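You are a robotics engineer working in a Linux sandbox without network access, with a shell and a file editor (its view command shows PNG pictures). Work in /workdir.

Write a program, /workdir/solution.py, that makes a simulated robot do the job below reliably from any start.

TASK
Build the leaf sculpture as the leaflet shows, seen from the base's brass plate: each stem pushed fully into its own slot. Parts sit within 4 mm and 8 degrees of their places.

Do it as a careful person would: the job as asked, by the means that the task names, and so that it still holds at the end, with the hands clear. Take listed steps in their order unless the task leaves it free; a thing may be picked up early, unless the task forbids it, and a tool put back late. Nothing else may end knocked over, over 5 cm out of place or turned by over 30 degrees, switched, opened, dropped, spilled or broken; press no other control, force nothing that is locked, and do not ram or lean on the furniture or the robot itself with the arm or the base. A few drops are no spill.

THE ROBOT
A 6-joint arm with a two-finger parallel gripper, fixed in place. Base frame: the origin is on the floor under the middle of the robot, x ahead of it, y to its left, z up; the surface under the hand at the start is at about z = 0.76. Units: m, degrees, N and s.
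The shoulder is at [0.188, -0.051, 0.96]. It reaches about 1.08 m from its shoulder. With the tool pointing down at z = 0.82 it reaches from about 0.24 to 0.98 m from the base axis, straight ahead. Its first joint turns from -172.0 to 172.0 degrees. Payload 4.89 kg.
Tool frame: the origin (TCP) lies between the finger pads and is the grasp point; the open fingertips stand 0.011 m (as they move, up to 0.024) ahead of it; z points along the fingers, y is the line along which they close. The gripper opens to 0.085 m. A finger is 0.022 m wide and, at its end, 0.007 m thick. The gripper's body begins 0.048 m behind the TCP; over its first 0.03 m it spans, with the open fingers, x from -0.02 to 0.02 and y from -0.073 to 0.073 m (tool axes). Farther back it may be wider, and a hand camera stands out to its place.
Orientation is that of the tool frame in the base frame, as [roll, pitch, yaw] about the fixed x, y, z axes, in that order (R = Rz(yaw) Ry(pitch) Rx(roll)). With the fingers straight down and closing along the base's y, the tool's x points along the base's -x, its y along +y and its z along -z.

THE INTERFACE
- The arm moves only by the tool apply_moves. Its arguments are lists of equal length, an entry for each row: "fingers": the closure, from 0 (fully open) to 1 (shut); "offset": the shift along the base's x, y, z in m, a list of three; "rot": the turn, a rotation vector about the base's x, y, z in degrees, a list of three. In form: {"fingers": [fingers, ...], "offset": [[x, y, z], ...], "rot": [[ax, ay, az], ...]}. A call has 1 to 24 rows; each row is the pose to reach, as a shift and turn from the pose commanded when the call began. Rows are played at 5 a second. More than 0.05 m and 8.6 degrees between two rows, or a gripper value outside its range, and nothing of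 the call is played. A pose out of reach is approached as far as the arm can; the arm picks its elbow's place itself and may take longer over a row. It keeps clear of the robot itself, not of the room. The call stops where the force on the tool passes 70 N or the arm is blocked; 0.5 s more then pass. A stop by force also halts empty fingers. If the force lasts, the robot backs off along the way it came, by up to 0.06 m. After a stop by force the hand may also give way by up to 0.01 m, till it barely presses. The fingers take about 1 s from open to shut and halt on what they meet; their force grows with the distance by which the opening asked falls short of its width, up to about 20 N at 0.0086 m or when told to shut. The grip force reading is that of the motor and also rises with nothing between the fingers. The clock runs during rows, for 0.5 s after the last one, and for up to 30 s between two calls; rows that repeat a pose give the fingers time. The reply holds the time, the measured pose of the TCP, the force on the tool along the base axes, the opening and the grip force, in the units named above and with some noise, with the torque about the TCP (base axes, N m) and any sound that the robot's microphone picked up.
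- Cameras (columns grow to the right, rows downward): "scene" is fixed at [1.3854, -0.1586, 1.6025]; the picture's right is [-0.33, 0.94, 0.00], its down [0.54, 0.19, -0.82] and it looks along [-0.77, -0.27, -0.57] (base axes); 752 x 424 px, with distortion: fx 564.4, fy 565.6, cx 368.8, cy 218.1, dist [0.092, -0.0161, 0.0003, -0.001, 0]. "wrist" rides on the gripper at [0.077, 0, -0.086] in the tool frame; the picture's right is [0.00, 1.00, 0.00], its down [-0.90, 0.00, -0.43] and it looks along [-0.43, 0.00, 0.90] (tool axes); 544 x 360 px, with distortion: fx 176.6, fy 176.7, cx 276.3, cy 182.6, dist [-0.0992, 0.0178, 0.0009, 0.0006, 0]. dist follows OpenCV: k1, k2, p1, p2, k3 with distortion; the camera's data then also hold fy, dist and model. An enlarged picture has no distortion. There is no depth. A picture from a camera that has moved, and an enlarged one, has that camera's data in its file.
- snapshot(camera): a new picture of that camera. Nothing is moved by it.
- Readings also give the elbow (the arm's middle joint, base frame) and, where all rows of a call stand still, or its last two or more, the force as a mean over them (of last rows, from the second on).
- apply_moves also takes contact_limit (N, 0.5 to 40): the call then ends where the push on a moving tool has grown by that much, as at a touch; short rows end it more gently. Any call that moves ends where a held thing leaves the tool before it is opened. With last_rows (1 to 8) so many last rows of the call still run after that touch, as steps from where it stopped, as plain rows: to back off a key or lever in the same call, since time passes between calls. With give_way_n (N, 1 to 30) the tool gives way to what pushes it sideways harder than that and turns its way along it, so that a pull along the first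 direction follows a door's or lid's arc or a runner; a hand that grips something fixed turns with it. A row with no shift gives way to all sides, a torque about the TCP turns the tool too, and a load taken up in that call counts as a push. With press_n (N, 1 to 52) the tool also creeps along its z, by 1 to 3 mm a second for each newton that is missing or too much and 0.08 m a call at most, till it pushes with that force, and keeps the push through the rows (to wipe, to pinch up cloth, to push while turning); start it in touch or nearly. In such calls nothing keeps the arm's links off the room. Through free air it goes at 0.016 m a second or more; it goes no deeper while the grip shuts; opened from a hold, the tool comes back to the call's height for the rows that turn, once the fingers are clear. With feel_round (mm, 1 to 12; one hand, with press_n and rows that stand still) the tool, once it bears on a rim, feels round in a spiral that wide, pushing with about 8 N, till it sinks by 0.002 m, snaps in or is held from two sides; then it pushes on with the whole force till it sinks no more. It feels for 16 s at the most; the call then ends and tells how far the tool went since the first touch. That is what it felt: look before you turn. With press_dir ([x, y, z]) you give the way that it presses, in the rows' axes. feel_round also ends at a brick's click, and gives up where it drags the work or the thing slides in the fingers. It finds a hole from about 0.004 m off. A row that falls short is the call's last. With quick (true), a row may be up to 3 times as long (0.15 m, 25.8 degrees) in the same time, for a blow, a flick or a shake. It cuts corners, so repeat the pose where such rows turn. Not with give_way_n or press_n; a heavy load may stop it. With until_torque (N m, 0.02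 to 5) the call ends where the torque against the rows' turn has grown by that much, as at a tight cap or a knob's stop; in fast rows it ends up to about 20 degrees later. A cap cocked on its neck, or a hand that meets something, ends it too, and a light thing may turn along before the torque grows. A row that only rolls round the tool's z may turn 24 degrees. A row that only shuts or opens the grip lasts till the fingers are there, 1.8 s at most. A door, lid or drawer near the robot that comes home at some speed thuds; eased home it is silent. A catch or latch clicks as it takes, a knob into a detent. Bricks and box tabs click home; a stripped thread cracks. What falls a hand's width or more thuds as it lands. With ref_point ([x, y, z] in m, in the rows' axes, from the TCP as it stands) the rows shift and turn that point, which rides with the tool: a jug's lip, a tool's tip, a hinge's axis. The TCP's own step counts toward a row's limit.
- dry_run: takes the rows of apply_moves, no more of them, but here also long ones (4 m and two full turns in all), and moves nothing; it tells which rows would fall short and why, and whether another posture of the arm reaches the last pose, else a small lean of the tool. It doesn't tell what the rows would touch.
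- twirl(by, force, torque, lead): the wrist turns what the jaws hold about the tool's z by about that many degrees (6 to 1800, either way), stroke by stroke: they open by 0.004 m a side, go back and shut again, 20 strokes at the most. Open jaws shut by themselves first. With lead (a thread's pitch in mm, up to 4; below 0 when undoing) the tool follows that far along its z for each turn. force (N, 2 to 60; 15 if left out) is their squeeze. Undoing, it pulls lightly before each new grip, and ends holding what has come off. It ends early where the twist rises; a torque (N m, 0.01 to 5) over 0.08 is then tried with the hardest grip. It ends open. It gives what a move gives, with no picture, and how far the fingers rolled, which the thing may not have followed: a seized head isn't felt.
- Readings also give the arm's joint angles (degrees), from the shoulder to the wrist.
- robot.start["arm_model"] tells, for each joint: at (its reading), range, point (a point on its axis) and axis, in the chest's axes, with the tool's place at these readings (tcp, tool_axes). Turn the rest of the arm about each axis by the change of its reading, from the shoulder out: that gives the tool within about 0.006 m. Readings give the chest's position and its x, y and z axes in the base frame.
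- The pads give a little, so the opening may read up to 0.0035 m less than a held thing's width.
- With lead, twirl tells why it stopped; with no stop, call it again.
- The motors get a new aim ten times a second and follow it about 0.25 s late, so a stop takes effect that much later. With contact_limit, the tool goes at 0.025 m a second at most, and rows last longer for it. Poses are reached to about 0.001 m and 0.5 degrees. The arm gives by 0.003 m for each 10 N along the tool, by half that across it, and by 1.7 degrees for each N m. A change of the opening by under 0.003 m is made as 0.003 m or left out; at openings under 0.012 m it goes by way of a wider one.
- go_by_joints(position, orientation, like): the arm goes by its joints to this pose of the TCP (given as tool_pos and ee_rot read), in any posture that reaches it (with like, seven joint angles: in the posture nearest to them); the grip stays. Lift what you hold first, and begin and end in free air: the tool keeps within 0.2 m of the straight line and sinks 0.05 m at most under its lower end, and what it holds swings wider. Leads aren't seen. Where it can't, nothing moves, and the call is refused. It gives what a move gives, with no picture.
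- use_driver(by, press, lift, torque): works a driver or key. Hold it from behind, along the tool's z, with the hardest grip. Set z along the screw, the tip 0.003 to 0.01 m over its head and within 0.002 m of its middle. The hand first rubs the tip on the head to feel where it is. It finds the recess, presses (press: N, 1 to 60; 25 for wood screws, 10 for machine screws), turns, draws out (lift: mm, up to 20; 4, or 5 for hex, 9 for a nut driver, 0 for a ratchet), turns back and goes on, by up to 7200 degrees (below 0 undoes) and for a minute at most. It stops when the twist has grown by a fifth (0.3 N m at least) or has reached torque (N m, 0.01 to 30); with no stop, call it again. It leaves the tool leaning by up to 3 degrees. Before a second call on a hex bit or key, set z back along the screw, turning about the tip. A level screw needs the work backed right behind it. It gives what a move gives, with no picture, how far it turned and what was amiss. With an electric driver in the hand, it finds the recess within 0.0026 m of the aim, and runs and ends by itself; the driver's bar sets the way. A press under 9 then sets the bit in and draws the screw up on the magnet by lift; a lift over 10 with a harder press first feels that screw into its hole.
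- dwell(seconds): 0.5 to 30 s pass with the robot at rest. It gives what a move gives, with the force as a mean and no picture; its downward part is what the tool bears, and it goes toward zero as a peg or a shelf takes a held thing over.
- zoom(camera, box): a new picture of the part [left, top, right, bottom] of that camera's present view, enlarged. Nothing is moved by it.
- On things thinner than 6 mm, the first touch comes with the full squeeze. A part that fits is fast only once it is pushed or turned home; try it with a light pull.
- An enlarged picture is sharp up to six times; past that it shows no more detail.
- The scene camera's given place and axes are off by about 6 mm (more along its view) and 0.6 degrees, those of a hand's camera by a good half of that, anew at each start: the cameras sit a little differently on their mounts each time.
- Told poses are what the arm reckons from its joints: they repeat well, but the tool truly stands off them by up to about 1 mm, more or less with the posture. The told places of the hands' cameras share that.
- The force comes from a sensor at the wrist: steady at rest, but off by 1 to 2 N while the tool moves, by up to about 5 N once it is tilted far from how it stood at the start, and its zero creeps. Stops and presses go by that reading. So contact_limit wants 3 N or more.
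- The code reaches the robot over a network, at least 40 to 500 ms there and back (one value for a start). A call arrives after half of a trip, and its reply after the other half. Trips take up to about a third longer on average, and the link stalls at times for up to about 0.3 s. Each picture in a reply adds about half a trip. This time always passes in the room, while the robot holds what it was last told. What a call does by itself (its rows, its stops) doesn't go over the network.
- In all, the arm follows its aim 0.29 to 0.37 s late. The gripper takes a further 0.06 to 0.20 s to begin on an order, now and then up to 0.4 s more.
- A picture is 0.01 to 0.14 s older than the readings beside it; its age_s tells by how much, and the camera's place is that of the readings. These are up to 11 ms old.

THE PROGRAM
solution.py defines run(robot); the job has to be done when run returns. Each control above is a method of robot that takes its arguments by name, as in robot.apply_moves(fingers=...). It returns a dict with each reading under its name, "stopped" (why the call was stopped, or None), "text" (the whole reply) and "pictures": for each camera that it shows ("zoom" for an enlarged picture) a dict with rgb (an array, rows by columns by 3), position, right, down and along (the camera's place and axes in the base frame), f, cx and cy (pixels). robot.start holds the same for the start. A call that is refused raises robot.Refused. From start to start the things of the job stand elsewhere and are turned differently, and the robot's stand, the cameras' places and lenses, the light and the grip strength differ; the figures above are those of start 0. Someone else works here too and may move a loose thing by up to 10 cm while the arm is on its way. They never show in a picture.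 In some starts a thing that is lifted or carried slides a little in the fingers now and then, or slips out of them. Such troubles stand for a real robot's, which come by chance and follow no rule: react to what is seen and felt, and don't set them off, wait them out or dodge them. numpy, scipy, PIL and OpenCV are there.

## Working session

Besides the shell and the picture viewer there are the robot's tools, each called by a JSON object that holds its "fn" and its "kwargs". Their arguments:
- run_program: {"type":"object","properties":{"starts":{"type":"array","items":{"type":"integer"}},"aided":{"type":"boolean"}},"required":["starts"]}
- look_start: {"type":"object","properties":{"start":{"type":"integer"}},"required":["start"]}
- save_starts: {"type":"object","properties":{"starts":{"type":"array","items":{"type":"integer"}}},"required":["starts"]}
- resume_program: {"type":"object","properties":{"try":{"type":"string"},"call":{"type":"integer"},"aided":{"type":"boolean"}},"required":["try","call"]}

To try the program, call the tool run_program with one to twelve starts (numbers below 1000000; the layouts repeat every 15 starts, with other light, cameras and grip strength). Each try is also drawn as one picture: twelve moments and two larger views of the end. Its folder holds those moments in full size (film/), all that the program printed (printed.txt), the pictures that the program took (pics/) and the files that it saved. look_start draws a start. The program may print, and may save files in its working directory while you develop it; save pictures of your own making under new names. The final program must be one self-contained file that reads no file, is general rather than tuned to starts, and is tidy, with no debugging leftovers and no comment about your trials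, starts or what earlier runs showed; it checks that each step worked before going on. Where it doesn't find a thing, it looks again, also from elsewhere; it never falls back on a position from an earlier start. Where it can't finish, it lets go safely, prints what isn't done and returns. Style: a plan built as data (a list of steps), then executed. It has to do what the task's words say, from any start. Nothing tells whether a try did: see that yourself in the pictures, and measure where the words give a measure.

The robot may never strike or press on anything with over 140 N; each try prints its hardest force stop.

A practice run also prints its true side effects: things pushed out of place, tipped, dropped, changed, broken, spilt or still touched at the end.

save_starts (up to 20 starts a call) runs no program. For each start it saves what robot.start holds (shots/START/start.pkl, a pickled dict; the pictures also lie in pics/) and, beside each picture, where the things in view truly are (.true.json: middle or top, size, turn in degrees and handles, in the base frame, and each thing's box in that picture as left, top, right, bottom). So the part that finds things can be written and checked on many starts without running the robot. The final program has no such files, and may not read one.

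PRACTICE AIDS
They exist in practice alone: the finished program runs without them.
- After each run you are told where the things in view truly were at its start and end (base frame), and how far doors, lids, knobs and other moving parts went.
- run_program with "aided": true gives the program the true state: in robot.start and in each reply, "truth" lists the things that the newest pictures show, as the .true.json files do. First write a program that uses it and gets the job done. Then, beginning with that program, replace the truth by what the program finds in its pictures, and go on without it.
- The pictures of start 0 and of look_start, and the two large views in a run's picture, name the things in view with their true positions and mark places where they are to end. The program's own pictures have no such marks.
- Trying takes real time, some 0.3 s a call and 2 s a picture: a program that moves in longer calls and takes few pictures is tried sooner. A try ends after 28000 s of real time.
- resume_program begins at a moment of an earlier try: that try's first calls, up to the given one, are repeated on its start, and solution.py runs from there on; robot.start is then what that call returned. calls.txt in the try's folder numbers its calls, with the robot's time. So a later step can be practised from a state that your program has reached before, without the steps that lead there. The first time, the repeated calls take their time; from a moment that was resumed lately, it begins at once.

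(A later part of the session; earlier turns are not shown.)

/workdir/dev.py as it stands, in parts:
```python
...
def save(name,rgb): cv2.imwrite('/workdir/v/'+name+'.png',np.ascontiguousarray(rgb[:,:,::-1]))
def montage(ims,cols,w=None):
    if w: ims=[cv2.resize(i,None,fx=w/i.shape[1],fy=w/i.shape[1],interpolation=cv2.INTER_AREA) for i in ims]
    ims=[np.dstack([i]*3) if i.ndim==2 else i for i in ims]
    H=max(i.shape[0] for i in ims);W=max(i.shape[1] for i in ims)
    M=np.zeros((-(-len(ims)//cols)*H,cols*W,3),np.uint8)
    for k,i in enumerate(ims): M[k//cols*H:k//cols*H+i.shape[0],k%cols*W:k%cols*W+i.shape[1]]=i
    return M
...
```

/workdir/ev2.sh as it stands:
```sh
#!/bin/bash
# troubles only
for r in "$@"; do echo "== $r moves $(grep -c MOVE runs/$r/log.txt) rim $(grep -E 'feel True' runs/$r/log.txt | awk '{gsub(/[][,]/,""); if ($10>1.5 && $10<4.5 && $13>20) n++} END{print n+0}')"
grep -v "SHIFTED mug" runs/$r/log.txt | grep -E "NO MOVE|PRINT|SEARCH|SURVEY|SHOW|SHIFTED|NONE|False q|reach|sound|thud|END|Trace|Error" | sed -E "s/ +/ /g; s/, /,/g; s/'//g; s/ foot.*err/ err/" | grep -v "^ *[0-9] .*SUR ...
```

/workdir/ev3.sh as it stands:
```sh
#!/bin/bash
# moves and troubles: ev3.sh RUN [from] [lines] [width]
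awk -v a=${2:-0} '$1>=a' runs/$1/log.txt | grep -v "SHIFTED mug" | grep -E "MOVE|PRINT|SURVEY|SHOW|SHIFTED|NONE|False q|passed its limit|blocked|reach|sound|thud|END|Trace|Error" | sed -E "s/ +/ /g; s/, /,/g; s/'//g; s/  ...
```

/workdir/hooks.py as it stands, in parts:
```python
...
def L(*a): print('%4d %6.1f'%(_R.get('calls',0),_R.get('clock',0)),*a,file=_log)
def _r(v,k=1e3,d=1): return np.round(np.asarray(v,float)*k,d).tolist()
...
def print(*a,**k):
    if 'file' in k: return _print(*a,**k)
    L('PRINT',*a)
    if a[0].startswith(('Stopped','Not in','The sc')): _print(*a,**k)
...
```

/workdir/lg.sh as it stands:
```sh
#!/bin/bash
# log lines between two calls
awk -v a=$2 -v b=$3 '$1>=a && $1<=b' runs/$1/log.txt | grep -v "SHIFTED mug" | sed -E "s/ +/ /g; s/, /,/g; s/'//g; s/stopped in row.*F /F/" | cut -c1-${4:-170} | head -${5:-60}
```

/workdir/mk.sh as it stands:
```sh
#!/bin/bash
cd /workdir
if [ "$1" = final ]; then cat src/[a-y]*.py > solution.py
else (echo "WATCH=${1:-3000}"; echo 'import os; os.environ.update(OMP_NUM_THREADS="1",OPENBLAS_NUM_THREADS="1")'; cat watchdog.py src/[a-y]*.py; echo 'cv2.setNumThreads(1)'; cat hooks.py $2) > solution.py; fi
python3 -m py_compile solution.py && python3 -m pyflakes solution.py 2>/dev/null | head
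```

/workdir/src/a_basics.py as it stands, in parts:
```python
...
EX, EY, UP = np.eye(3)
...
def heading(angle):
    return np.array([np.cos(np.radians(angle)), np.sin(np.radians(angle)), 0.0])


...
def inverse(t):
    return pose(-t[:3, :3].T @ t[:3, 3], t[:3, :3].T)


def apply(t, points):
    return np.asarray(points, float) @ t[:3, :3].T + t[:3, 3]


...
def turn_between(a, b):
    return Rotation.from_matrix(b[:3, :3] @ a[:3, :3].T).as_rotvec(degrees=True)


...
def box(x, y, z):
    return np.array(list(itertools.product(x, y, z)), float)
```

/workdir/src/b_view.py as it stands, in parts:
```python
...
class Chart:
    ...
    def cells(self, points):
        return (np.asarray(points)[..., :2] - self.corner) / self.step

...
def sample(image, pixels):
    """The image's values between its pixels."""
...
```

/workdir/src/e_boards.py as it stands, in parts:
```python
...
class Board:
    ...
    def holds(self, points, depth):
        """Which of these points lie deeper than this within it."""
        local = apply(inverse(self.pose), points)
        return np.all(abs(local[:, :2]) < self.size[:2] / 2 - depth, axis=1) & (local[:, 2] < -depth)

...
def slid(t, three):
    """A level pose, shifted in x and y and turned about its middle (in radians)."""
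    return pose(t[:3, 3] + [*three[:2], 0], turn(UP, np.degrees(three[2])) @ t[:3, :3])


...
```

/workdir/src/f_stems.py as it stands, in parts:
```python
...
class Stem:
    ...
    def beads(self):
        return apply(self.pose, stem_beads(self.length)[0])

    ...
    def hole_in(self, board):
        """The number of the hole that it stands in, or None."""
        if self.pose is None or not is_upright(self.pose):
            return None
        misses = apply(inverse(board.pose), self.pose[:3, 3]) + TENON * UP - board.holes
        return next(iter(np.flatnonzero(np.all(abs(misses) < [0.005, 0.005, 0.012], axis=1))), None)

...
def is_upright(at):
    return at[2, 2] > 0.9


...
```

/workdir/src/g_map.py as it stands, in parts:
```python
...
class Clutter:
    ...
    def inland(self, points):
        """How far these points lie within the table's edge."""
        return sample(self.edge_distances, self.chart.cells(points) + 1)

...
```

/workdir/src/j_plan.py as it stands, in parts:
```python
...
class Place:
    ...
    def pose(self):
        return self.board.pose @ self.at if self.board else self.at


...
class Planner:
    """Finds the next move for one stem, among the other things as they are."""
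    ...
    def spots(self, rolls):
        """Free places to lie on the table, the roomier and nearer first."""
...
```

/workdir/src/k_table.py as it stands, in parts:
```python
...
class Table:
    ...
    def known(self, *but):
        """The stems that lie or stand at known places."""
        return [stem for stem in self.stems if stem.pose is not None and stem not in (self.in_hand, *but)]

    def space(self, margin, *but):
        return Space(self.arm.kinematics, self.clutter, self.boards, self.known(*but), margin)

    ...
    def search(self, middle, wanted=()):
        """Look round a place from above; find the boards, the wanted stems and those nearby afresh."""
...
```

{"fn": "run_program", "kwargs": {"starts": [83,86,87,89], "aided": true}}

```text
start 83: the program ran to its end; ended at 1480 s after 917 calls; force stops 0; side effects: none; picture: runs/028_start83/film.png
truly, at the start (base frame, m): sculpture base middle [0.274, -0.397, 0.776], turned -180.0 degrees; short gold leaf stem middle [0.852, -0.416, 0.765], turned 25.0 degrees; short green leaf stem middle [0.594, -0.648, 0.765], turned -180.0 degrees; short black leaf stem middle [0.522, -0.473, 0.765], turned 108.0 degrees; medium gold leaf stem middle [0.699, -0.389, 0.787], turned 44.0 degrees; medium green leaf stem middle [0.827, -0.371, 0.774], turned 4.0 degrees; medium black leaf stem middle [0.871, -0.512, 0.765], turned -128.0 degrees; tall gold leaf stem middle [0.62, -0.547, 0.863], turned 180.0 degrees; tall green leaf stem middle [0.801, -0.583, 0.765], turned 137.0 degrees; tall black leaf stem middle [0.685, -0.352, 0.765], turned 90.0 degrees; sculpture leaflet middle [0.3, -0.702, 0.893], turned 177.0 degrees; teaspoon middle [-0.04, -0.69, 0.767], turned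 80.0 degrees
truly, at the end (base frame, m): sculpture base middle [0.274, -0.397, 0.776], turned -180.0 degrees; short gold leaf stem middle [0.434, -0.384, 0.826], turned 0.0 degrees; short green leaf stem middle [0.154, -0.409, 0.826], turned 179.0 degrees; short black leaf stem middle [0.274, -0.385, 0.826], turned -1.0 degrees; medium gold leaf stem middle [0.194, -0.385, 0.848], turned -1.0 degrees; medium green leaf stem middle [0.354, -0.384, 0.848], turned -2.0 degrees; medium black leaf stem middle [0.114, -0.385, 0.848], turned 178.0 degrees; tall gold leaf stem middle [0.314, -0.409, 0.871], turned -2.0 degrees; tall green leaf stem middle [0.233, -0.409, 0.871], turned 179.0 degrees; tall black leaf stem middle [0.394, -0.409, 0.871], turned -179.0 degrees; sculpture leaflet middle [0.3, -0.702, 0.893], turned 177.0 degrees
truly, parts that move: remote power key slides from 0 (shut) to 2 (open) mm: -0 at the start, -0 to -0 on the way, -0 at the end; remote channel key slides from 0 (shut) to 2 (open) mm: -0 at the start, -0 to -0 on the way, -0 at the end; remote louder key slides from 0 (shut) to 2 (open) mm: -0 at the start, -0 to -0 on the way, -0 at the end; remote mute key slides from 0 (shut) to 2 (open) mm: -0 at the start, -0 to -0 on the way, -0 at the end; remote quieter key slides from 0 (shut) to 2 (open) mm: -0 at the start, -0 to -0 on the way, -0 at the end; spray trigger turns from 0 (shut) to 20 (open) degrees: -0 at the start, -0 to -0 on the way, -0 at the end; left table drawer slides from 0 (shut) to 330 (open) mm: 0 at the start, 0 to 0 on the way, 0 at the end; right table drawer slides from 0 (shut) to 330 (open) mm: 0 at the start, 0 to 0 on the way, 0 at the end
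The sculpture is built.

start 86: the program ran to its end; ended at 1028 s after 649 calls; force stops 0; side effects: none; picture: runs/028_start86/film.png
truly, at the start (base frame, m): sculpture base middle [0.226, -0.547, 0.776], turned 177.0 degrees; short gold leaf stem middle [0.651, -0.492, 0.765], turned 170.0 degrees; short green leaf stem middle [0.655, -0.386, 0.765], turned 172.0 degrees; short black leaf stem middle [0.444, -0.474, 0.788], turned -93.0 degrees; medium gold leaf stem middle [0.435, -0.316, 0.765], turned 112.0 degrees; medium green leaf stem middle [0.651, -0.314, 0.765], turned -117.0 degrees; medium black leaf stem middle [0.721, -0.437, 0.768], turned 90.0 degrees; tall gold leaf stem middle [0.47, -0.505, 0.863], turned 180.0 degrees; tall green leaf stem middle [0.468, -0.65, 0.765], turned 179.0 degrees; tall black leaf stem middle [0.65, -0.328, 0.772], turned -111.0 degrees
truly, at the end (base frame, m): sculpture base middle [0.226, -0.547, 0.776], turned 177.0 degrees; short gold leaf stem middle [0.386, -0.544, 0.826], turned -4.0 degrees; short green leaf stem middle [0.105, -0.552, 0.826], turned -4.0 degrees; short black leaf stem middle [0.226, -0.535, 0.826], turned 175.0 degrees; medium gold leaf stem middle [0.147, -0.531, 0.848], turned -4.0 degrees; medium green leaf stem middle [0.307, -0.539, 0.848], turned -4.0 degrees; medium black leaf stem middle [0.067, -0.526, 0.848], turned -5.0 degrees; tall gold leaf stem middle [0.265, -0.561, 0.871], turned 175.0 degrees; tall green leaf stem middle [0.185, -0.557, 0.871], turned 175.0 degrees; tall black leaf stem middle [0.345, -0.566, 0.871], turned 176.0 degrees; sculpture leaflet middle [0.2, -0.705, 0.893], turned 180.0 degrees; yellow tulip middle [0.226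, -0.858, 0.768], turned 5.0 degrees; tumbler middle [-0.03, -0.87, 0.806], turned 180.0 degrees; lid middle [0.08, -1.02, 0.97], turned -180.0 degrees; orange tulip middle [0.207, -0.907, 0.768], turned 1.0 degrees
truly, parts that move: remote power key slides from 0 (shut) to 2 (open) mm: -0 at the start, -0 to -0 on the way, -0 at the end; remote louder key slides from 0 (shut) to 2 (open) mm: -0 at the start, -0 to -0 on the way, -0 at the end; remote channel key slides from 0 (shut) to 2 (open) mm: -0 at the start, -0 to -0 on the way, -0 at the end; remote quieter key slides from 0 (shut) to 2 (open) mm: -0 at the start, -0 to -0 on the way, -0 at the end; remote mute key slides from 0 (shut) to 2 (open) mm: -0 at the start, -0 to -0 on the way, -0 at the end; spray trigger turns from 0 (shut) to 20 (open) degrees: -0 at the start, -0 to -0 on the way, -0 at the end; left table drawer slides from 0 (shut) to 330 (open) mm: 0 at the start, 0 to 0 on the way, 0 at the end; right table drawer slides from 0 (shut) to 330 (open) mm: 0 at the start, 0 to 0 on the way, 0 at the end
The sculpture is built.

start 87: the program ran to its end; ended at 1358 s after 726 calls; force stops 0; side effects: none; picture: runs/028_start87/film.png
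truly, at the start (base frame, m): sculpture base middle [0.27, -0.572, 0.776], turned -154.0 degrees; short gold leaf stem middle [0.56, -0.408, 0.765], turned 109.0 degrees; short green leaf stem middle [0.754, -0.412, 0.765], turned 57.0 degrees; short black leaf stem middle [0.512, -0.513, 0.765], turned -175.0 degrees; medium gold leaf stem middle [0.669, -0.461, 0.787], turned -138.0 degrees; medium green leaf stem middle [0.467, -0.651, 0.765], turned -42.0 degrees; medium black leaf stem middle [0.817, -0.508, 0.774], turned 171.0 degrees; tall gold leaf stem middle [0.628, -0.649, 0.765], turned 88.0 degrees; tall green leaf stem middle [0.756, -0.599, 0.765], turned 4.0 degrees; tall black leaf stem middle [0.616, -0.704, 0.789], turned 79.0 degrees
truly, at the end (base frame, m): sculpture base middle [0.27, -0.572, 0.776], turned -154.0 degrees; short gold leaf stem middle [0.408, -0.492, 0.826], turned 28.0 degrees; short green leaf stem middle [0.167, -0.635, 0.826], turned 25.0 degrees; short black leaf stem middle [0.265, -0.561, 0.826], turned 26.0 degrees; medium gold leaf stem middle [0.193, -0.596, 0.848], turned -153.0 degrees; medium green leaf stem middle [0.337, -0.526, 0.848], turned 25.0 degrees; medium black leaf stem middle [0.12, -0.631, 0.848], turned -153.0 degrees; tall gold leaf stem middle [0.311, -0.565, 0.871], turned 28.0 degrees; tall green leaf stem middle [0.239, -0.6, 0.871], turned 27.0 degrees; tall black leaf stem middle [0.383, -0.53, 0.871], turned 26.0 degrees; sculpture leaflet middle [0.297, -0.803, 0.893], turned -180.0 degrees; teaspoon middle [-0.09, -0.74, 0.767], turned 80.0 degrees
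truly, parts that move: remote power key slides from 0 (shut) to 2 (open) mm: -0 at the start, -0 to -0 on the way, -0 at the end; remote louder key slides from 0 (shut) to 2 (open) mm: -0 at the start, -0 to -0 on the way, -0 at the end; remote channel key slides from 0 (shut) to 2 (open) mm: -0 at the start, -0 to -0 on the way, -0 at the end; remote quieter key slides from 0 (shut) to 2 (open) mm: -0 at the start, -0 to -0 on the way, -0 at the end; remote mute key slides from 0 (shut) to 2 (open) mm: -0 at the start, -0 to -0 on the way, -0 at the end; spray trigger turns from 0 (shut) to 20 (open) degrees: -0 at the start, -0 to -0 on the way, -0 at the end; left table drawer slides from 0 (shut) to 330 (open) mm: 0 at the start, 0 to 0 on the way, 0 at the end; right table drawer slides from 0 (shut) to 330 (open) mm: 0 at the start, 0 to 0 on the way, 0 at the end
The sculpture is built.

start 89: the program ran to its end; ended at 980 s after 628 calls; force stops 0; side effects: none; picture: runs/028_start89/film.png
truly, at the start (base frame, m): sculpture base middle [0.201, -0.451, 0.776], turned -158.0 degrees; short gold leaf stem middle [0.708, -0.387, 0.765], turned -58.0 degrees; short green leaf stem middle [0.448, -0.505, 0.787], turned -107.0 degrees; short black leaf stem middle [0.542, -0.363, 0.765], turned 101.0 degrees; medium gold leaf stem middle [0.535, -0.482, 0.84], turned 180.0 degrees; medium green leaf stem middle [0.488, -0.663, 0.774], turned 82.0 degrees; medium black leaf stem middle [0.725, -0.587, 0.765], turned -95.0 degrees; tall gold leaf stem middle [0.592, -0.691, 0.765], turned 6.0 degrees; tall green leaf stem middle [0.71, -0.373, 0.769], turned -108.0 degrees; tall black leaf stem middle [0.685, -0.665, 0.767],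 turned -138.0 degrees; sculpture leaflet middle [0.243, -0.744, 0.893], turned -178.0 degrees
truly, at the end (base frame, m): sculpture base middle [0.201, -0.451, 0.776], turned -158.0 degrees; short gold leaf stem middle [0.345, -0.379, 0.826], turned 21.0 degrees; short green leaf stem middle [0.095, -0.508, 0.826], turned -158.0 degrees; short black leaf stem middle [0.197, -0.44, 0.826], turned -159.0 degrees; medium gold leaf stem middle [0.122, -0.471, 0.848], turned -158.0 degrees; medium green leaf stem middle [0.271, -0.409, 0.848], turned 24.0 degrees; medium black leaf stem middle [0.049, -0.501, 0.848], turned -160.0 degrees; tall gold leaf stem middle [0.243, -0.447, 0.871], turned -158.0 degrees; tall green leaf stem middle [0.169, -0.478, 0.871], turned -159.0 degrees; tall black leaf stem middle [0.317, -0.417, 0.871], turned 22.0 degrees; sculpture leaflet middle [0.243, -0.744, 0.893], turned -178.0 degrees
truly, parts that move: remote power key slides from 0 (shut) to 2 (open) mm: -0 at the start, -0 to -0 on the way, -0 at the end; remote louder key slides from 0 (shut) to 2 (open) mm: -0 at the start, -0 to -0 on the way, -0 at the end; remote channel key slides from 0 (shut) to 2 (open) mm: -0 at the start, -0 to -0 on the way, -0 at the end; remote quieter key slides from 0 (shut) to 2 (open) mm: -0 at the start, -0 to -0 on the way, -0 at the end; remote mute key slides from 0 (shut) to 2 (open) mm: -0 at the start, -0 to -0 on the way, -0 at the end; spray trigger turns from 0 (shut) to 20 (open) degrees: -0 at the start, -0 to -0 on the way, -0 at the end; left table drawer slides from 0 (shut) to 330 (open) mm: 0 at the start, 0 to 0 on the way, 0 at the end; right table drawer slides from 0 (shut) to 330 (open) mm: 0 at the start, 0 to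 0 on the way, 0 at the end
The sculpture is built.
```

```bash
cd /workdir; cp -r src src_bak_028; N=30 W=140 ./ev2.sh 028_start83 028_start86 028_start87 028_start89
```

```text
== 028_start83 moves 32 rim 0
 108 102.8 fit short black held False q0.40/0.40 n84 views [0.13,0.6] err[0.3,-1.2,-0.5] tilt 92/93
 123 127.9 fit short black held False q0.30/0.52 n84 views [0.05,0.03] err[0.4,2.2,1.3] tilt 1/0
 134 157.6 SHIFTED medium green leaf stem [-1.0,1.0,0.0] yaw 4.0 -10.0 since 133
 135 159.1 PRINT medium green stem: stopped in row 5: the held thing left the tool; the commanded pose is now the measured one
 135 159.1 SEARCH [0.843,-0.371,0.815]
 157 208.4 SHIFTED medium green leaf stem [0.0,0.0,0.0] yaw 2.0 -18.0 since 156
 158 210.2 PRINT medium green stem: stopped in row 5: the held thing left the tool; the commanded pose is now the measured one
 158 210.2 SEARCH [0.843,-0.371,0.816]
 202 296.6 fit short gold held False q0.41/0.60 n84 views [0.35,0.0] err[-0.1,-0.7,0.2] tilt 94/93
 217 319.9 fit short gold held False q0.48/0.66 n84 views [0.0,0.72] err[0.2,-1.9,-1.4] tilt 1/0
 257 397.6 heard: thud
 257 397.6 PRINT short green stem: the stem slipped out of the fingers
 257 397.6 SEARCH [0.594,-0.662,1.05]
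 322 513.2 fit short green held False q0.39/0.65 n2 views [0.09,0.82] err[-0.3,-2.6,-2.1] tilt 1/0
 337 536.5 PRINT short green stem: the stem slipped out of the fingers
 337 536.5 SEARCH [0.252,-0.448,0.896]
 738 1164.4 PRINT tall green stem: the stem slipped out of the fingers
 738 1164.4 SEARCH [0.816,-0.577,0.784]
 769 1226.7 SHIFTED tall green leaf stem [37.0,31.0,0.0] yaw 137.0 137.0 since 768
 781 1247.1 SHIFTED tall green leaf stem [2.0,2.0,1.0] yaw 137.0 137.0 since 780
 787 1271.0 PRINT tall green stem: the stem slipped out of the fingers
 787 1271.0 SEARCH [0.227,-0.525,0.851]
 817 1334.6 fit tall green held False q0.36/0.42 n84 views [0.5,0.23] err[-0.1,-0.3,2.2] tilt 90/92
 850 1383.6 PRINT tall green stem: stopped in row 5: the held thing left the tool; the commanded pose is now the measured one
 850 1383.6 SEARCH [0.622,-0.419,0.922]
 899 1450.1 SEARCH [0.276,-0.397,0.792]
 917 1480.4 PRINT The sculpture is built.
 917 1480.4 END cpu 258 rss 543
== 028_start86 moves 19 rim 0
 182 241.7 fit short gold rest False q0.26/0.26 n1 views [0.19,0.26] err[-0.2,-0.7,0.3] tilt 93/93
 182 241.7 SEARCH [0.652,-0.484,0.765]
 203 285.1 fit short gold rest False q0.21/0.21 n1 views [0.21,0.2] err[-0.1,-0.1,0.6] tilt 94/93
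 210 294.6 fit short gold held False q0.36/0.36 n84 views [0.29,0.51] err[0.2,-0.2,0.9] tilt 93/93
 218 309.4 fit short gold rest False q0.29/0.29 n1 views [0.06,0.24] err[-0.2,0.2,-0.3] tilt 93/93
 218 309.4 SEARCH [0.723,-0.501,0.764]
 345 524.9 fit medium gold rest False q0.31/0.31 n1 views [0.3,0.19] err[0.6,-1.1,-0.6] tilt 92/92
 345 524.9 SEARCH [0.45,-0.311,0.764]
 368 577.8 fit medium gold rest False q0.34/0.34 n1 views [0.34,0.2] err[0.6,-0.5,-0.1] tilt 92/92
 631 998.0 SEARCH [0.226,-0.547,0.792]
 649 1028.0 PRINT The sculpture is built.
 649 1028.0 END cpu 168 rss 531
== 028_start87 moves 22 rim 2
 201 306.5 fit short gold rest False q0.42/0.42 n1 views [0.41,0.35] err[1.1,-0.9,-0.3] tilt 93/93
 201 306.5 SEARCH [0.569,-0.406,0.764]
 223 355.9 fit short gold rest False q0.36/0.36 n1 views [0.28,0.24] err[0.6,-0.5,-0.1] tilt 95/93
 421 735.5 out of reach,approached as far as the arm can: row 3 (row 3: joint 3 at its end (1 is at the shoulder); short by 0.003 m and 2.0 
 421 735.5 PRINT tall black stem: the arm cant reach there
 421 735.5 SEARCH [0.638,-0.709,0.788]
 459 825.0 fit tall black rest False q0.27/0.27 n1 views [0.05,0.0] err[-7.8,11.2,9.0] tilt 86/92
 459 825.0 SEARCH [0.172,-0.512,0.775]
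 579 1074.4 PRINT tall gold stem: held so,it leaves no room for the hand
 706 1310.2 SEARCH [0.269,-0.573,0.792]
 726 1358.0 PRINT The sculpture is built.
 726 1358.0 END cpu 193 rss 558
== 028_start89 moves 18 rim 2
 233 325.1 PRINT tall green stem: held so,it leaves no room for the hand
 326 466.6 fit medium green held False q0.30/0.30 n84 views [0.16,0.0] err[-0.9,-0.6,-1.3] tilt 0/1
 329 474.8 SHOW
 348 497.5 fit medium green held False q0.33/0.33 n84 views [0.18,0.0] err[-0.8,-0.7,-0.4] tilt 0/0
 608 935.7 SEARCH [0.201,-0.451,0.792]
 628 979.8 PRINT The sculpture is built.
 628 979.8 END cpu 166 rss 551
```

View /workdir/runs/028_start83/film.png

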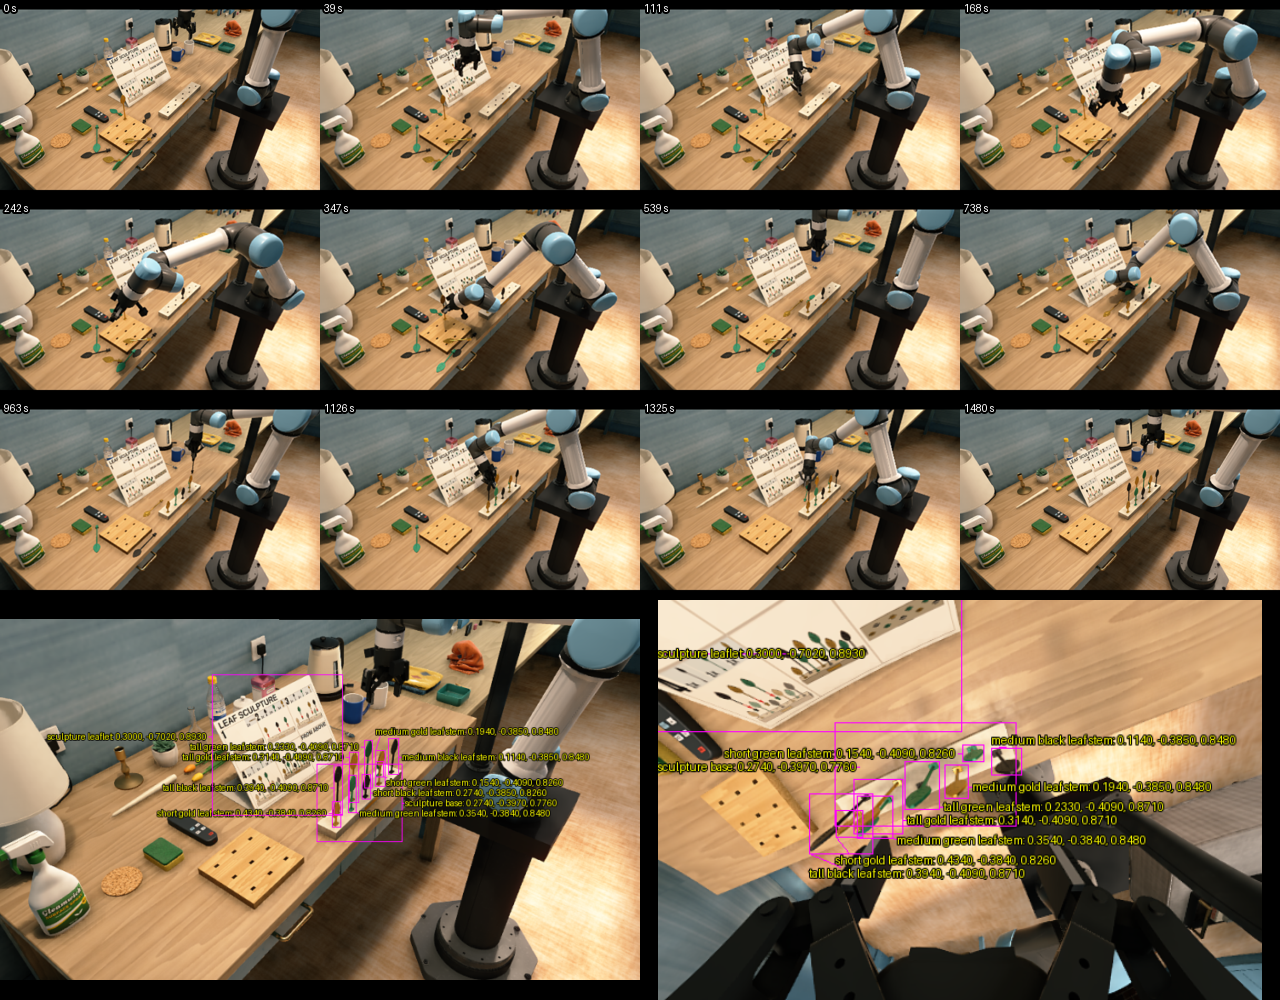

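```bash
cd /workdir; export OMP_NUM_THREADS=1 OPENBLAS_NUM_THREADS=1; ./lg.sh 028_start87 410 460 190 36 | grep -v "err\[.*tilt [0-9/]* *\(HOME\)\?$" ; ./lg.sh 028_start87 440 460 190 36 | grep "fit"; python - <<'EOF'
exec(open('dev2.py').read())
ims=[]
for r,c in (('83','0108'),('83','0123'),('83','0322'),('83','0217'),('89','0326'),('89','0348')):
    i=cv2.imread(f'runs/028_start{r}/d{c}_held.jpg')[:,:,::-1]; ims.append((255*(i/255.)**.7).astype(np.uint8))
save('a',montage(ims,2,760))
EOF
grep -m1 "base err" runs/028_start83/log.txt
```

```text
 411 709.0 reg 0.79 moved [-0.0,-0.1] views [[0.3,-0.0,-0.2],[-0.3,0.0,0.3]] err[-0.2,-0.8] yaw -154.1/-154.0
 412 712.1 grip 0.018 -> 0.018 0.1
 415 714.3 MOVE tall black (shank,2,2,25,1) m 0.004 -> hole [0.571,-0.468,0.768] cpu 4.9
 421 735.5 out of reach,approached as far as the arm can: row 3 (row 3: joint 3 at its end (1 is at the shoulder); short by 0.003 m and 2.0 degrees)
 421 735.5 PRINT tall black stem: the arm cant reach there
 421 735.5 SEARCH [0.638,-0.709,0.788]
 437 756.1 reg 0.95 moved [0.2,-0.1] views [[0.1,-0.1,-0.0],[0.0,0.0,0.0]] err[0.1,-0.9] yaw -154.1/-154.0
 437 756.1 reg 0.99 moved [-0.3,0.1] views [[0.1,0.0,-0.0],[0.5,0.0,0.0]] err[0.4,-0.5] yaw 0.0/180.0
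 437 756.1 base err[0.1,-0.9] yaw -154.1/-154.0 block err[0.4,-0.5] yaw 0.0/180.0 cpu 5 rss 558
 437 756.1 MOVE tall black (shank,2,1,0,1) m 0.004 -> lay [0.272,-0.455,0.768] cpu 4.2
 444 788.5 feel False short of far [-0.3,0.2,-0.4] low z 18.2 F [0.5,0.6,-0.1]
 445 790.3 grip 0.0 -> 0.0055 24.5
 452 816.9 lower [0.215,-0.477,0.79]
 453 820.0 feel False short of far [0.3,-0.4,0.5] low z 2.8 F [0.3,0.7,-0.9]
 455 823.1 grip 0.018 -> 0.018 0.1
 459 825.0 SEARCH [0.172,-0.512,0.775]
 442 782.0 fit tall black rest True q0.69/0.69 n1 views [0.8,0.46] foot [1.1,0.6,-0.2] rot [0.2,-0.6,-1.6] err[0.7,-0.7,-0.7] tilt 92/93
 449 792.2 fit tall black held True q0.78/0.78 n2 views [0.8,0.68] foot [-0.3,-0.2,-0.1] rot [-0.1,0.5,-0.7] err[0.3,-0.6,-0.6] tilt 93/93
 459 825.0 fit tall black rest False q0.27/0.27 n1 views [0.05,0.0] foot [0.0,0.0,0.0] rot [0.0,0.0,0.0] err[-7.8,11.2,9.0] tilt 86/92
  97   55.4 base err[2.0, -0.9] yaw -179.9/-180.0 block err[1.9, -1.4] yaw -0.1/180.0 cpu 26 rss 543
```

View /workdir/v/a.png

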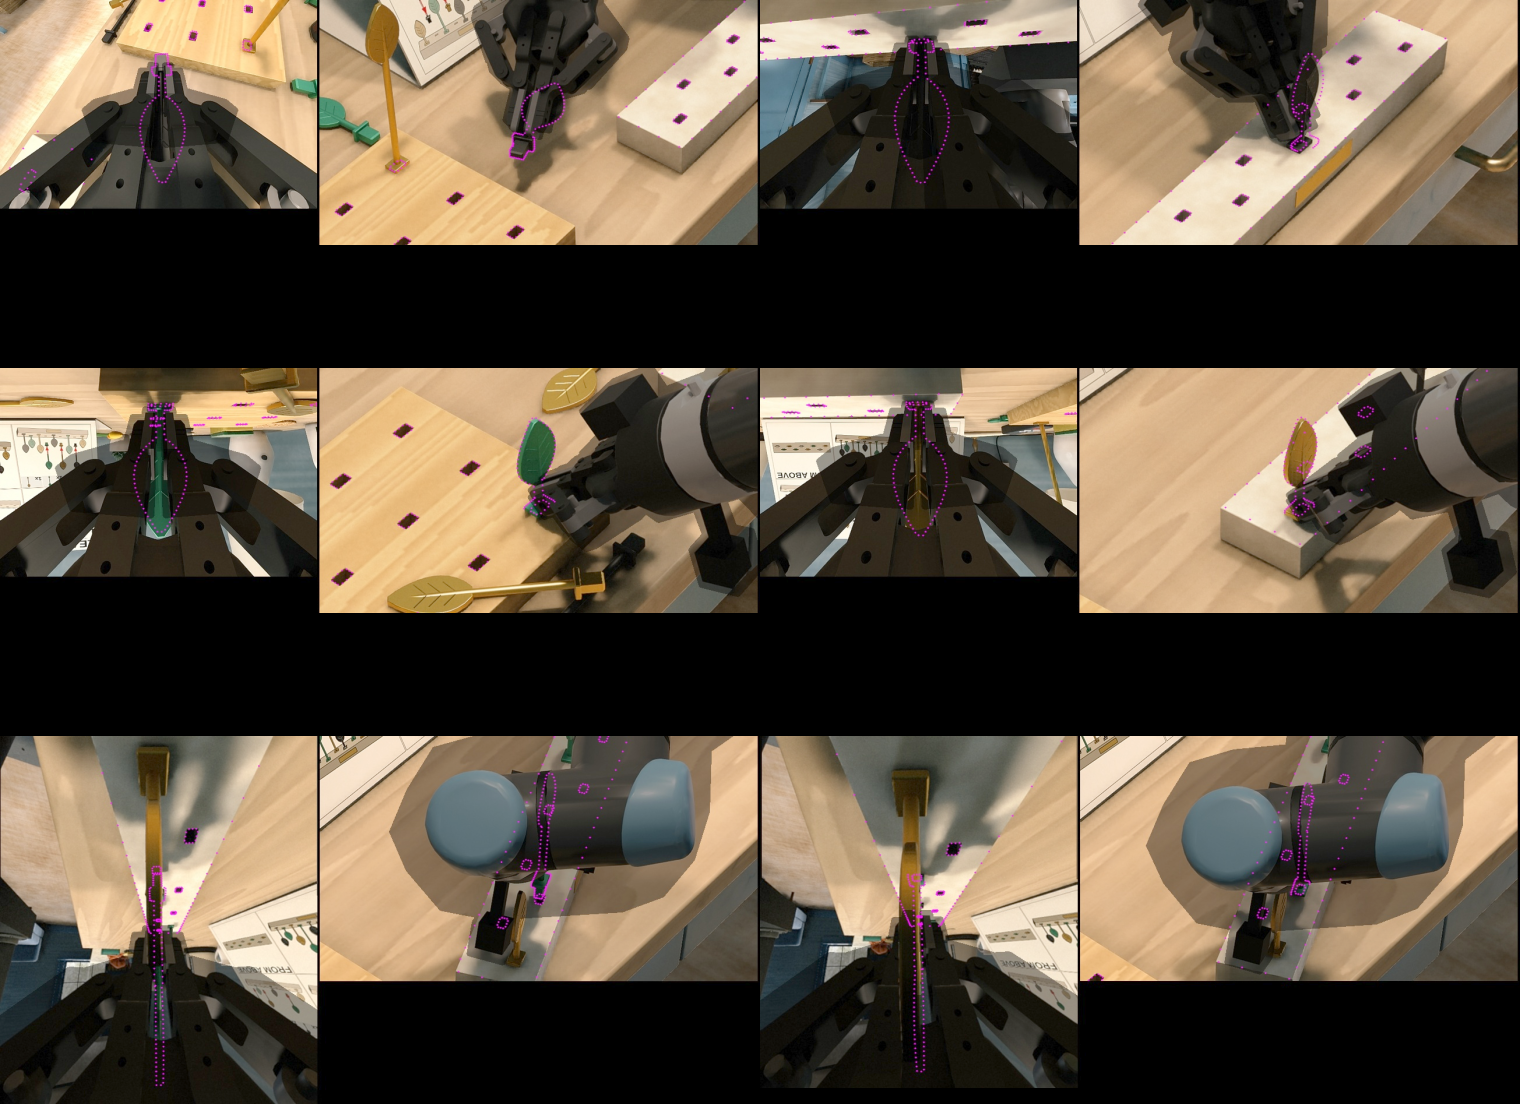

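```bash
cd /workdir; python - <<'EOF'
import re,glob
for f in sorted(glob.glob('runs/0[12]*_start*/log.txt')):
    last=''
    for l in open(f):
        if 'MOVE' in l or 'PRINT' in l: last=l
        m=re.search(r'SHIFTED (.*?) (\[.*?\]) yaw (\S+) (\S+)',l)
        if m and m.group(1) not in('mug','lid'):
            v=eval(m.group(2))
            if (v[0]**2+v[1]**2)**.5>15: print(f[5:16],l.split()[0],m.group(1),v,m.group(3),m.group(4),'|',re.sub(r' +',' ',last)[:95].strip())
EOF
```

```text
026_start78 221 short green leaf stem [-11.0, -22.0, 0.0] -169.0 -169.0 | 214 324.1 MOVE short green ('press', 0.068, 0, 0, 1) m 0.004 -> lay [0.31, 0.72, 0.768] cpu 4.
026_start78 913 medium gold leaf stem [-41.0, 55.0, 146.0] 120.0 18.0 | 901 1490.8 MOVE tall gold ('leaf', 6, 1, 70, 1) m 0.004 -> SLOT [0.387, 0.214, 0.776] cpu 0.4
026_start78 914 medium gold leaf stem [1.0, 59.0, -101.0] 18.0 -58.0 | 901 1490.8 MOVE tall gold ('leaf', 6, 1, 70, 1) m 0.004 -> SLOT [0.387, 0.214, 0.776] cpu 0.4
026_start78 928 medium gold leaf stem [29.0, -80.0, -87.0] -61.0 -163.0 | 901 1490.8 MOVE tall gold ('leaf', 6, 1, 70, 1) m 0.004 -> SLOT [0.387, 0.214, 0.776] cpu 0.4
026_start80 199 short black leaf stem [36.0, 66.0, 0.0] 35.0 31.0 | 192 252.2 MOVE short black ('press', 0.018, 0, 15, 1) m 0.004 -> lay [0.732, -0.577, 0.768] cp
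026_start82 339 medium green leaf stem [45.0, 18.0, 0.0] 174.0 173.0 | 332 472.7 MOVE medium green ('press', 0.11299999999999999, 2, 0, 1) m 0.004 -> lay [0.794, -0.
026_start85 331 short gold leaf stem [49.0, -2.0, 0.0] -50.0 -50.0 | 324 399.3 MOVE short gold ('press', 0.068, 0, 0, 1) m 0.004 -> lay [0.813, -0.517, 0.768] cpu
026_start85 341 short gold leaf stem [25.0, 42.0, 0.0] -50.0 -50.0 | 335 421.2 MOVE short gold ('press', 0.068, 1, 0, 1) m 0.004 -> lay [0.837, -0.475, 0.768] cpu
026_start85 353 short gold leaf stem [19.0, 15.0, 0.0] -50.0 -50.0 | 345 441.2 MOVE short gold ('press', 0.068, 2, 0, 1) m 0.004 -> lay [0.857, -0.459, 0.768] cpu
026_start85 364 short gold leaf stem [-18.0, 15.0, 0.0] -50.0 -53.0 | 357 473.9 MOVE short gold ('press', 0.068, 3, 0, 1) m 0.004 -> lay [0.837, -0.443, 0.768] cpu
026_start85 375 short gold leaf stem [5.0, -23.0, 0.0] -54.0 -52.0 | 368 497.6 MOVE short gold ('press', 0.07500000000000001, 0, 0, 1) m 0.004 -> lay [0.845, -0.47
028_start83 769 tall green leaf stem [37.0, 31.0, 0.0] 137.0 137.0 | 763 1210.8 MOVE tall green ('press', 0.158, 3, -15, 1) m 0.004 -> lay [0.773, -0.634, 0.767] c
```

```bash
cd /workdir; sed -n '/def trace/,/^def agreement/p' src/e_boards.py; ./ev3.sh 028_start83 720 20 150; cat watchdog.py
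```

```text
    def trace(self, views):
        """The pose near its last one at which these views show a pale rectangle of its size."""
        chart = Chart(self.pose[:3, 3], 0.36, 0.003)
        pale = np.zeros(chart.size[::-1], np.float32)
        for view in views:
            r, _, b = np.moveaxis(np.log((view.rgb + np.float32(8)) / (view.camera.table_colour + 8)), -1, 0)
            pale += view.on_plane((ramp(b - r, 0.1, 0.3) * ramp(b, -0.3, 0) - 0.5) * view.clear, chart, self.top)
        cells = (np.indices((141, 141)).T - 70) * chart.step
        trials = []
        for angle in range(-60, 61, 2):
            rotation = turn(UP, angle) @ self.pose[:3, :3]
            outside = (abs(cells @ rotation[:2, :2]) - self.size[:2] / 2).max(2)
            pattern = np.float32(outside < 0) - (abs(outside - 0.0075) < 0.0075)
            _, score, _, cell = cv2.minMaxLoc(cv2.matchTemplate(pale, pattern, cv2.TM_CCORR))
            trials.append((score, pose([*chart.places(np.add(cell, 70)), self.top], rotation)))
        return max(trials, key=lambda trial: trial[0])[1]


def sculpture_base():
    """Its -y side, along the row of five slots, bears the plate; slot 0 is the leftmost from there."""
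    slots = [((k - 4) * 0.04, 0.012 if k % 2 else -0.012) for k in range(9)]
    return Board((0.38, 0.07, 0.032), slots, (0.0126, 0.0076), pale=True)


def packing_block():
    return Board((0.2, 0.2, 0.024), itertools.product((-0.065, 0, 0.065), repeat=2), (0.0136, 0.0086), pale=False)


def dark_spots(views, chart, z):
    """Where these views show small dark spots, taken to lie at the height z."""
    spots = [np.zeros((0, 2))]
    patch = np.ones((int(0.018 / chart.step) | 1,) * 2)
    circle = np.array([heading(a)[:2] for a in range(0, 360, 20)]) * 0.0135 / chart.step
    for view in views:
        light = view.on_plane(np.log(view.rgb[..., :2].mean(2, dtype=np.float32) + 12), chart, z)
        seen = cv2.erode(view.on_plane(view.clear * 255, chart, z), patch) > 250
        dark = cv2.GaussianBlur(cv2.morphologyEx(light, cv2.MORPH_BLACKHAT, patch), (0, 0), 0.002 / chart.step)
        cells = np.argwhere((dark == cv2.dilate(dark, patch)) & (dark > 0.2) & seen)[:, ::-1]
        if len(cells):
            ring = sample(light, cells[:, None] + circle)
            middle = sample(cv2.GaussianBlur(light, (0, 0), 0.0015 / chart.step), cells)
            alone = (ring.min(1) - middle > 0.15) & (np.ptp(ring, axis=1) < 0.8 * (np.median(ring, 1) - middle))
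            spots.append(chart.places(cells[alone]))
    return np.vstack(spots)


def slid(t, three):
    """A level pose, shifted in x and y and turned about its middle (in radians)."""
    return pose(t[:3, 3] + [*three[:2], 0], turn(UP, np.degrees(three[2])) @ t[:3, :3])


def agreement(thing, views, within):
 724 1134.6 MOVE tall green (shank,2,2,25,1) G m 0.0022 -> hole [0.621,-0.418,0.768]
 738 1164.4 PRINT tall green stem: the stem slipped out of the fingers
 753 1182.8 MOVE tall green (press,0.158,1,30,1) m 0.004 -> lay [0.775,-0.633,0.768]
 763 1210.8 MOVE tall green (press,0.158,3,-15,1) m 0.004 -> lay [0.773,-0.634,0.767]
 769 1226.7 SHIFTED tall green leaf stem [37.0,31.0,0.0] yaw 137.0 137.0 since 768
 773 1229.5 MOVE tall green (flange,0,2,0,1) G m 0.004 -> lay [0.327,-0.467,0.767]
 781 1247.1 SHIFTED tall green leaf stem [2.0,2.0,1.0] yaw 137.0 137.0 since 780
 787 1271.0 PRINT tall green stem: the stem slipped out of the fingers
 803 1290.8 MOVE tall green (shank,3,2,35,1) G m 0.004 -> hole [0.621,-0.418,0.768]
 817 1334.6 fit tall green held False q0.36/0.42 n84 views [0.5,0.23] err[-0.1,-0.3,2.2] tilt 90/92
 841 1363.6 MOVE tall green (leaf,6,1,90,1) m 0.004 -> SLOT [0.235,-0.41,0.776]
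 850 1383.6 PRINT tall green stem: the held thing left the tool
 866 1400.7 MOVE tall green (leaf,6,1,90,1) m 0.004 -> SLOT [0.235,-0.41,0.776]
 917 1480.4 PRINT The sculpture is built.
 917 1480.4 END
import threading as _th, os as _os
def _bark():
    print('WATCHDOG',flush=True); _os._exit(3)
_t=_th.Timer(WATCH,_bark); _t.daemon=True; _t.start()
```

```bash
cd /workdir; cat > x_moved.py <<'EOF'
# dev only: make the beliefs wrong, as if someone had moved things
_cm=choose_move; _k=[0]
def _displace(t,b,rng):
    standing=[s for s in t.known() if s.hole_in(b) is not None]; last=b.pose
    for _ in range(200):
        a=rng.uniform(0,360); b.pose=slid(last,(*(rng.uniform(.04,.1)*heading(a)[:2]),rng.uniform(-.3,.3)))
        pts=apply(b.pose,box(np.linspace(-.5,.5,12)*b.size[0],np.linspace(-.5,.5,8)*b.size[1],(0,)))
        sp=t.space(.004); other=t.block if b is t.base else t.base
        if t.clutter.inland(pts).min()>.01 and not other.holds(pts-.012*UP,-.01).any() and sample(t.clutter.heights,t.clutter.chart.cells(pts)).max()<.02: break
    else: b.pose=last; L('PRINT no room to displace'); return
    for s in standing: s.pose=b.pose@inverse(last)@s.pose
    L('PRINT DISPLACED','base' if b is t.base else 'block',_r((b.pose-last)[:2,3]),'yaw %.0f'%turn_between(last,b.pose)[2])
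def choose_move(t,w):
    _k[0]+=1; rng=np.random.default_rng(_k[0]+int(1e4*abs(t.block.pose[0,3])))
    if _k[0] in (2,9):
        for s in w:
            if s.pose is None or is_upright(s.pose): continue
            mid=s.beads.mean(0); c=[p for p in Planner(t.space(.004,s),s).spots((0,)) if .04<np.linalg.norm(apply(p.pose,UP*s.length/2)-mid)<.13]
            if c: s.pose=c[0].pose; L('PRINT DISPLACED',s.name,_r(s.beads.mean(0)-mid)); w.sort(key=lambda x:x is not s); break
    if _k[0] in (1,7,14): _displace(t,t.base,rng)
    if _k[0]==4: _displace(t,t.block,rng)
    return _cm(t,w)
EOF
./mk.sh 5400 x_moved.py
```

```text
(no output)
```

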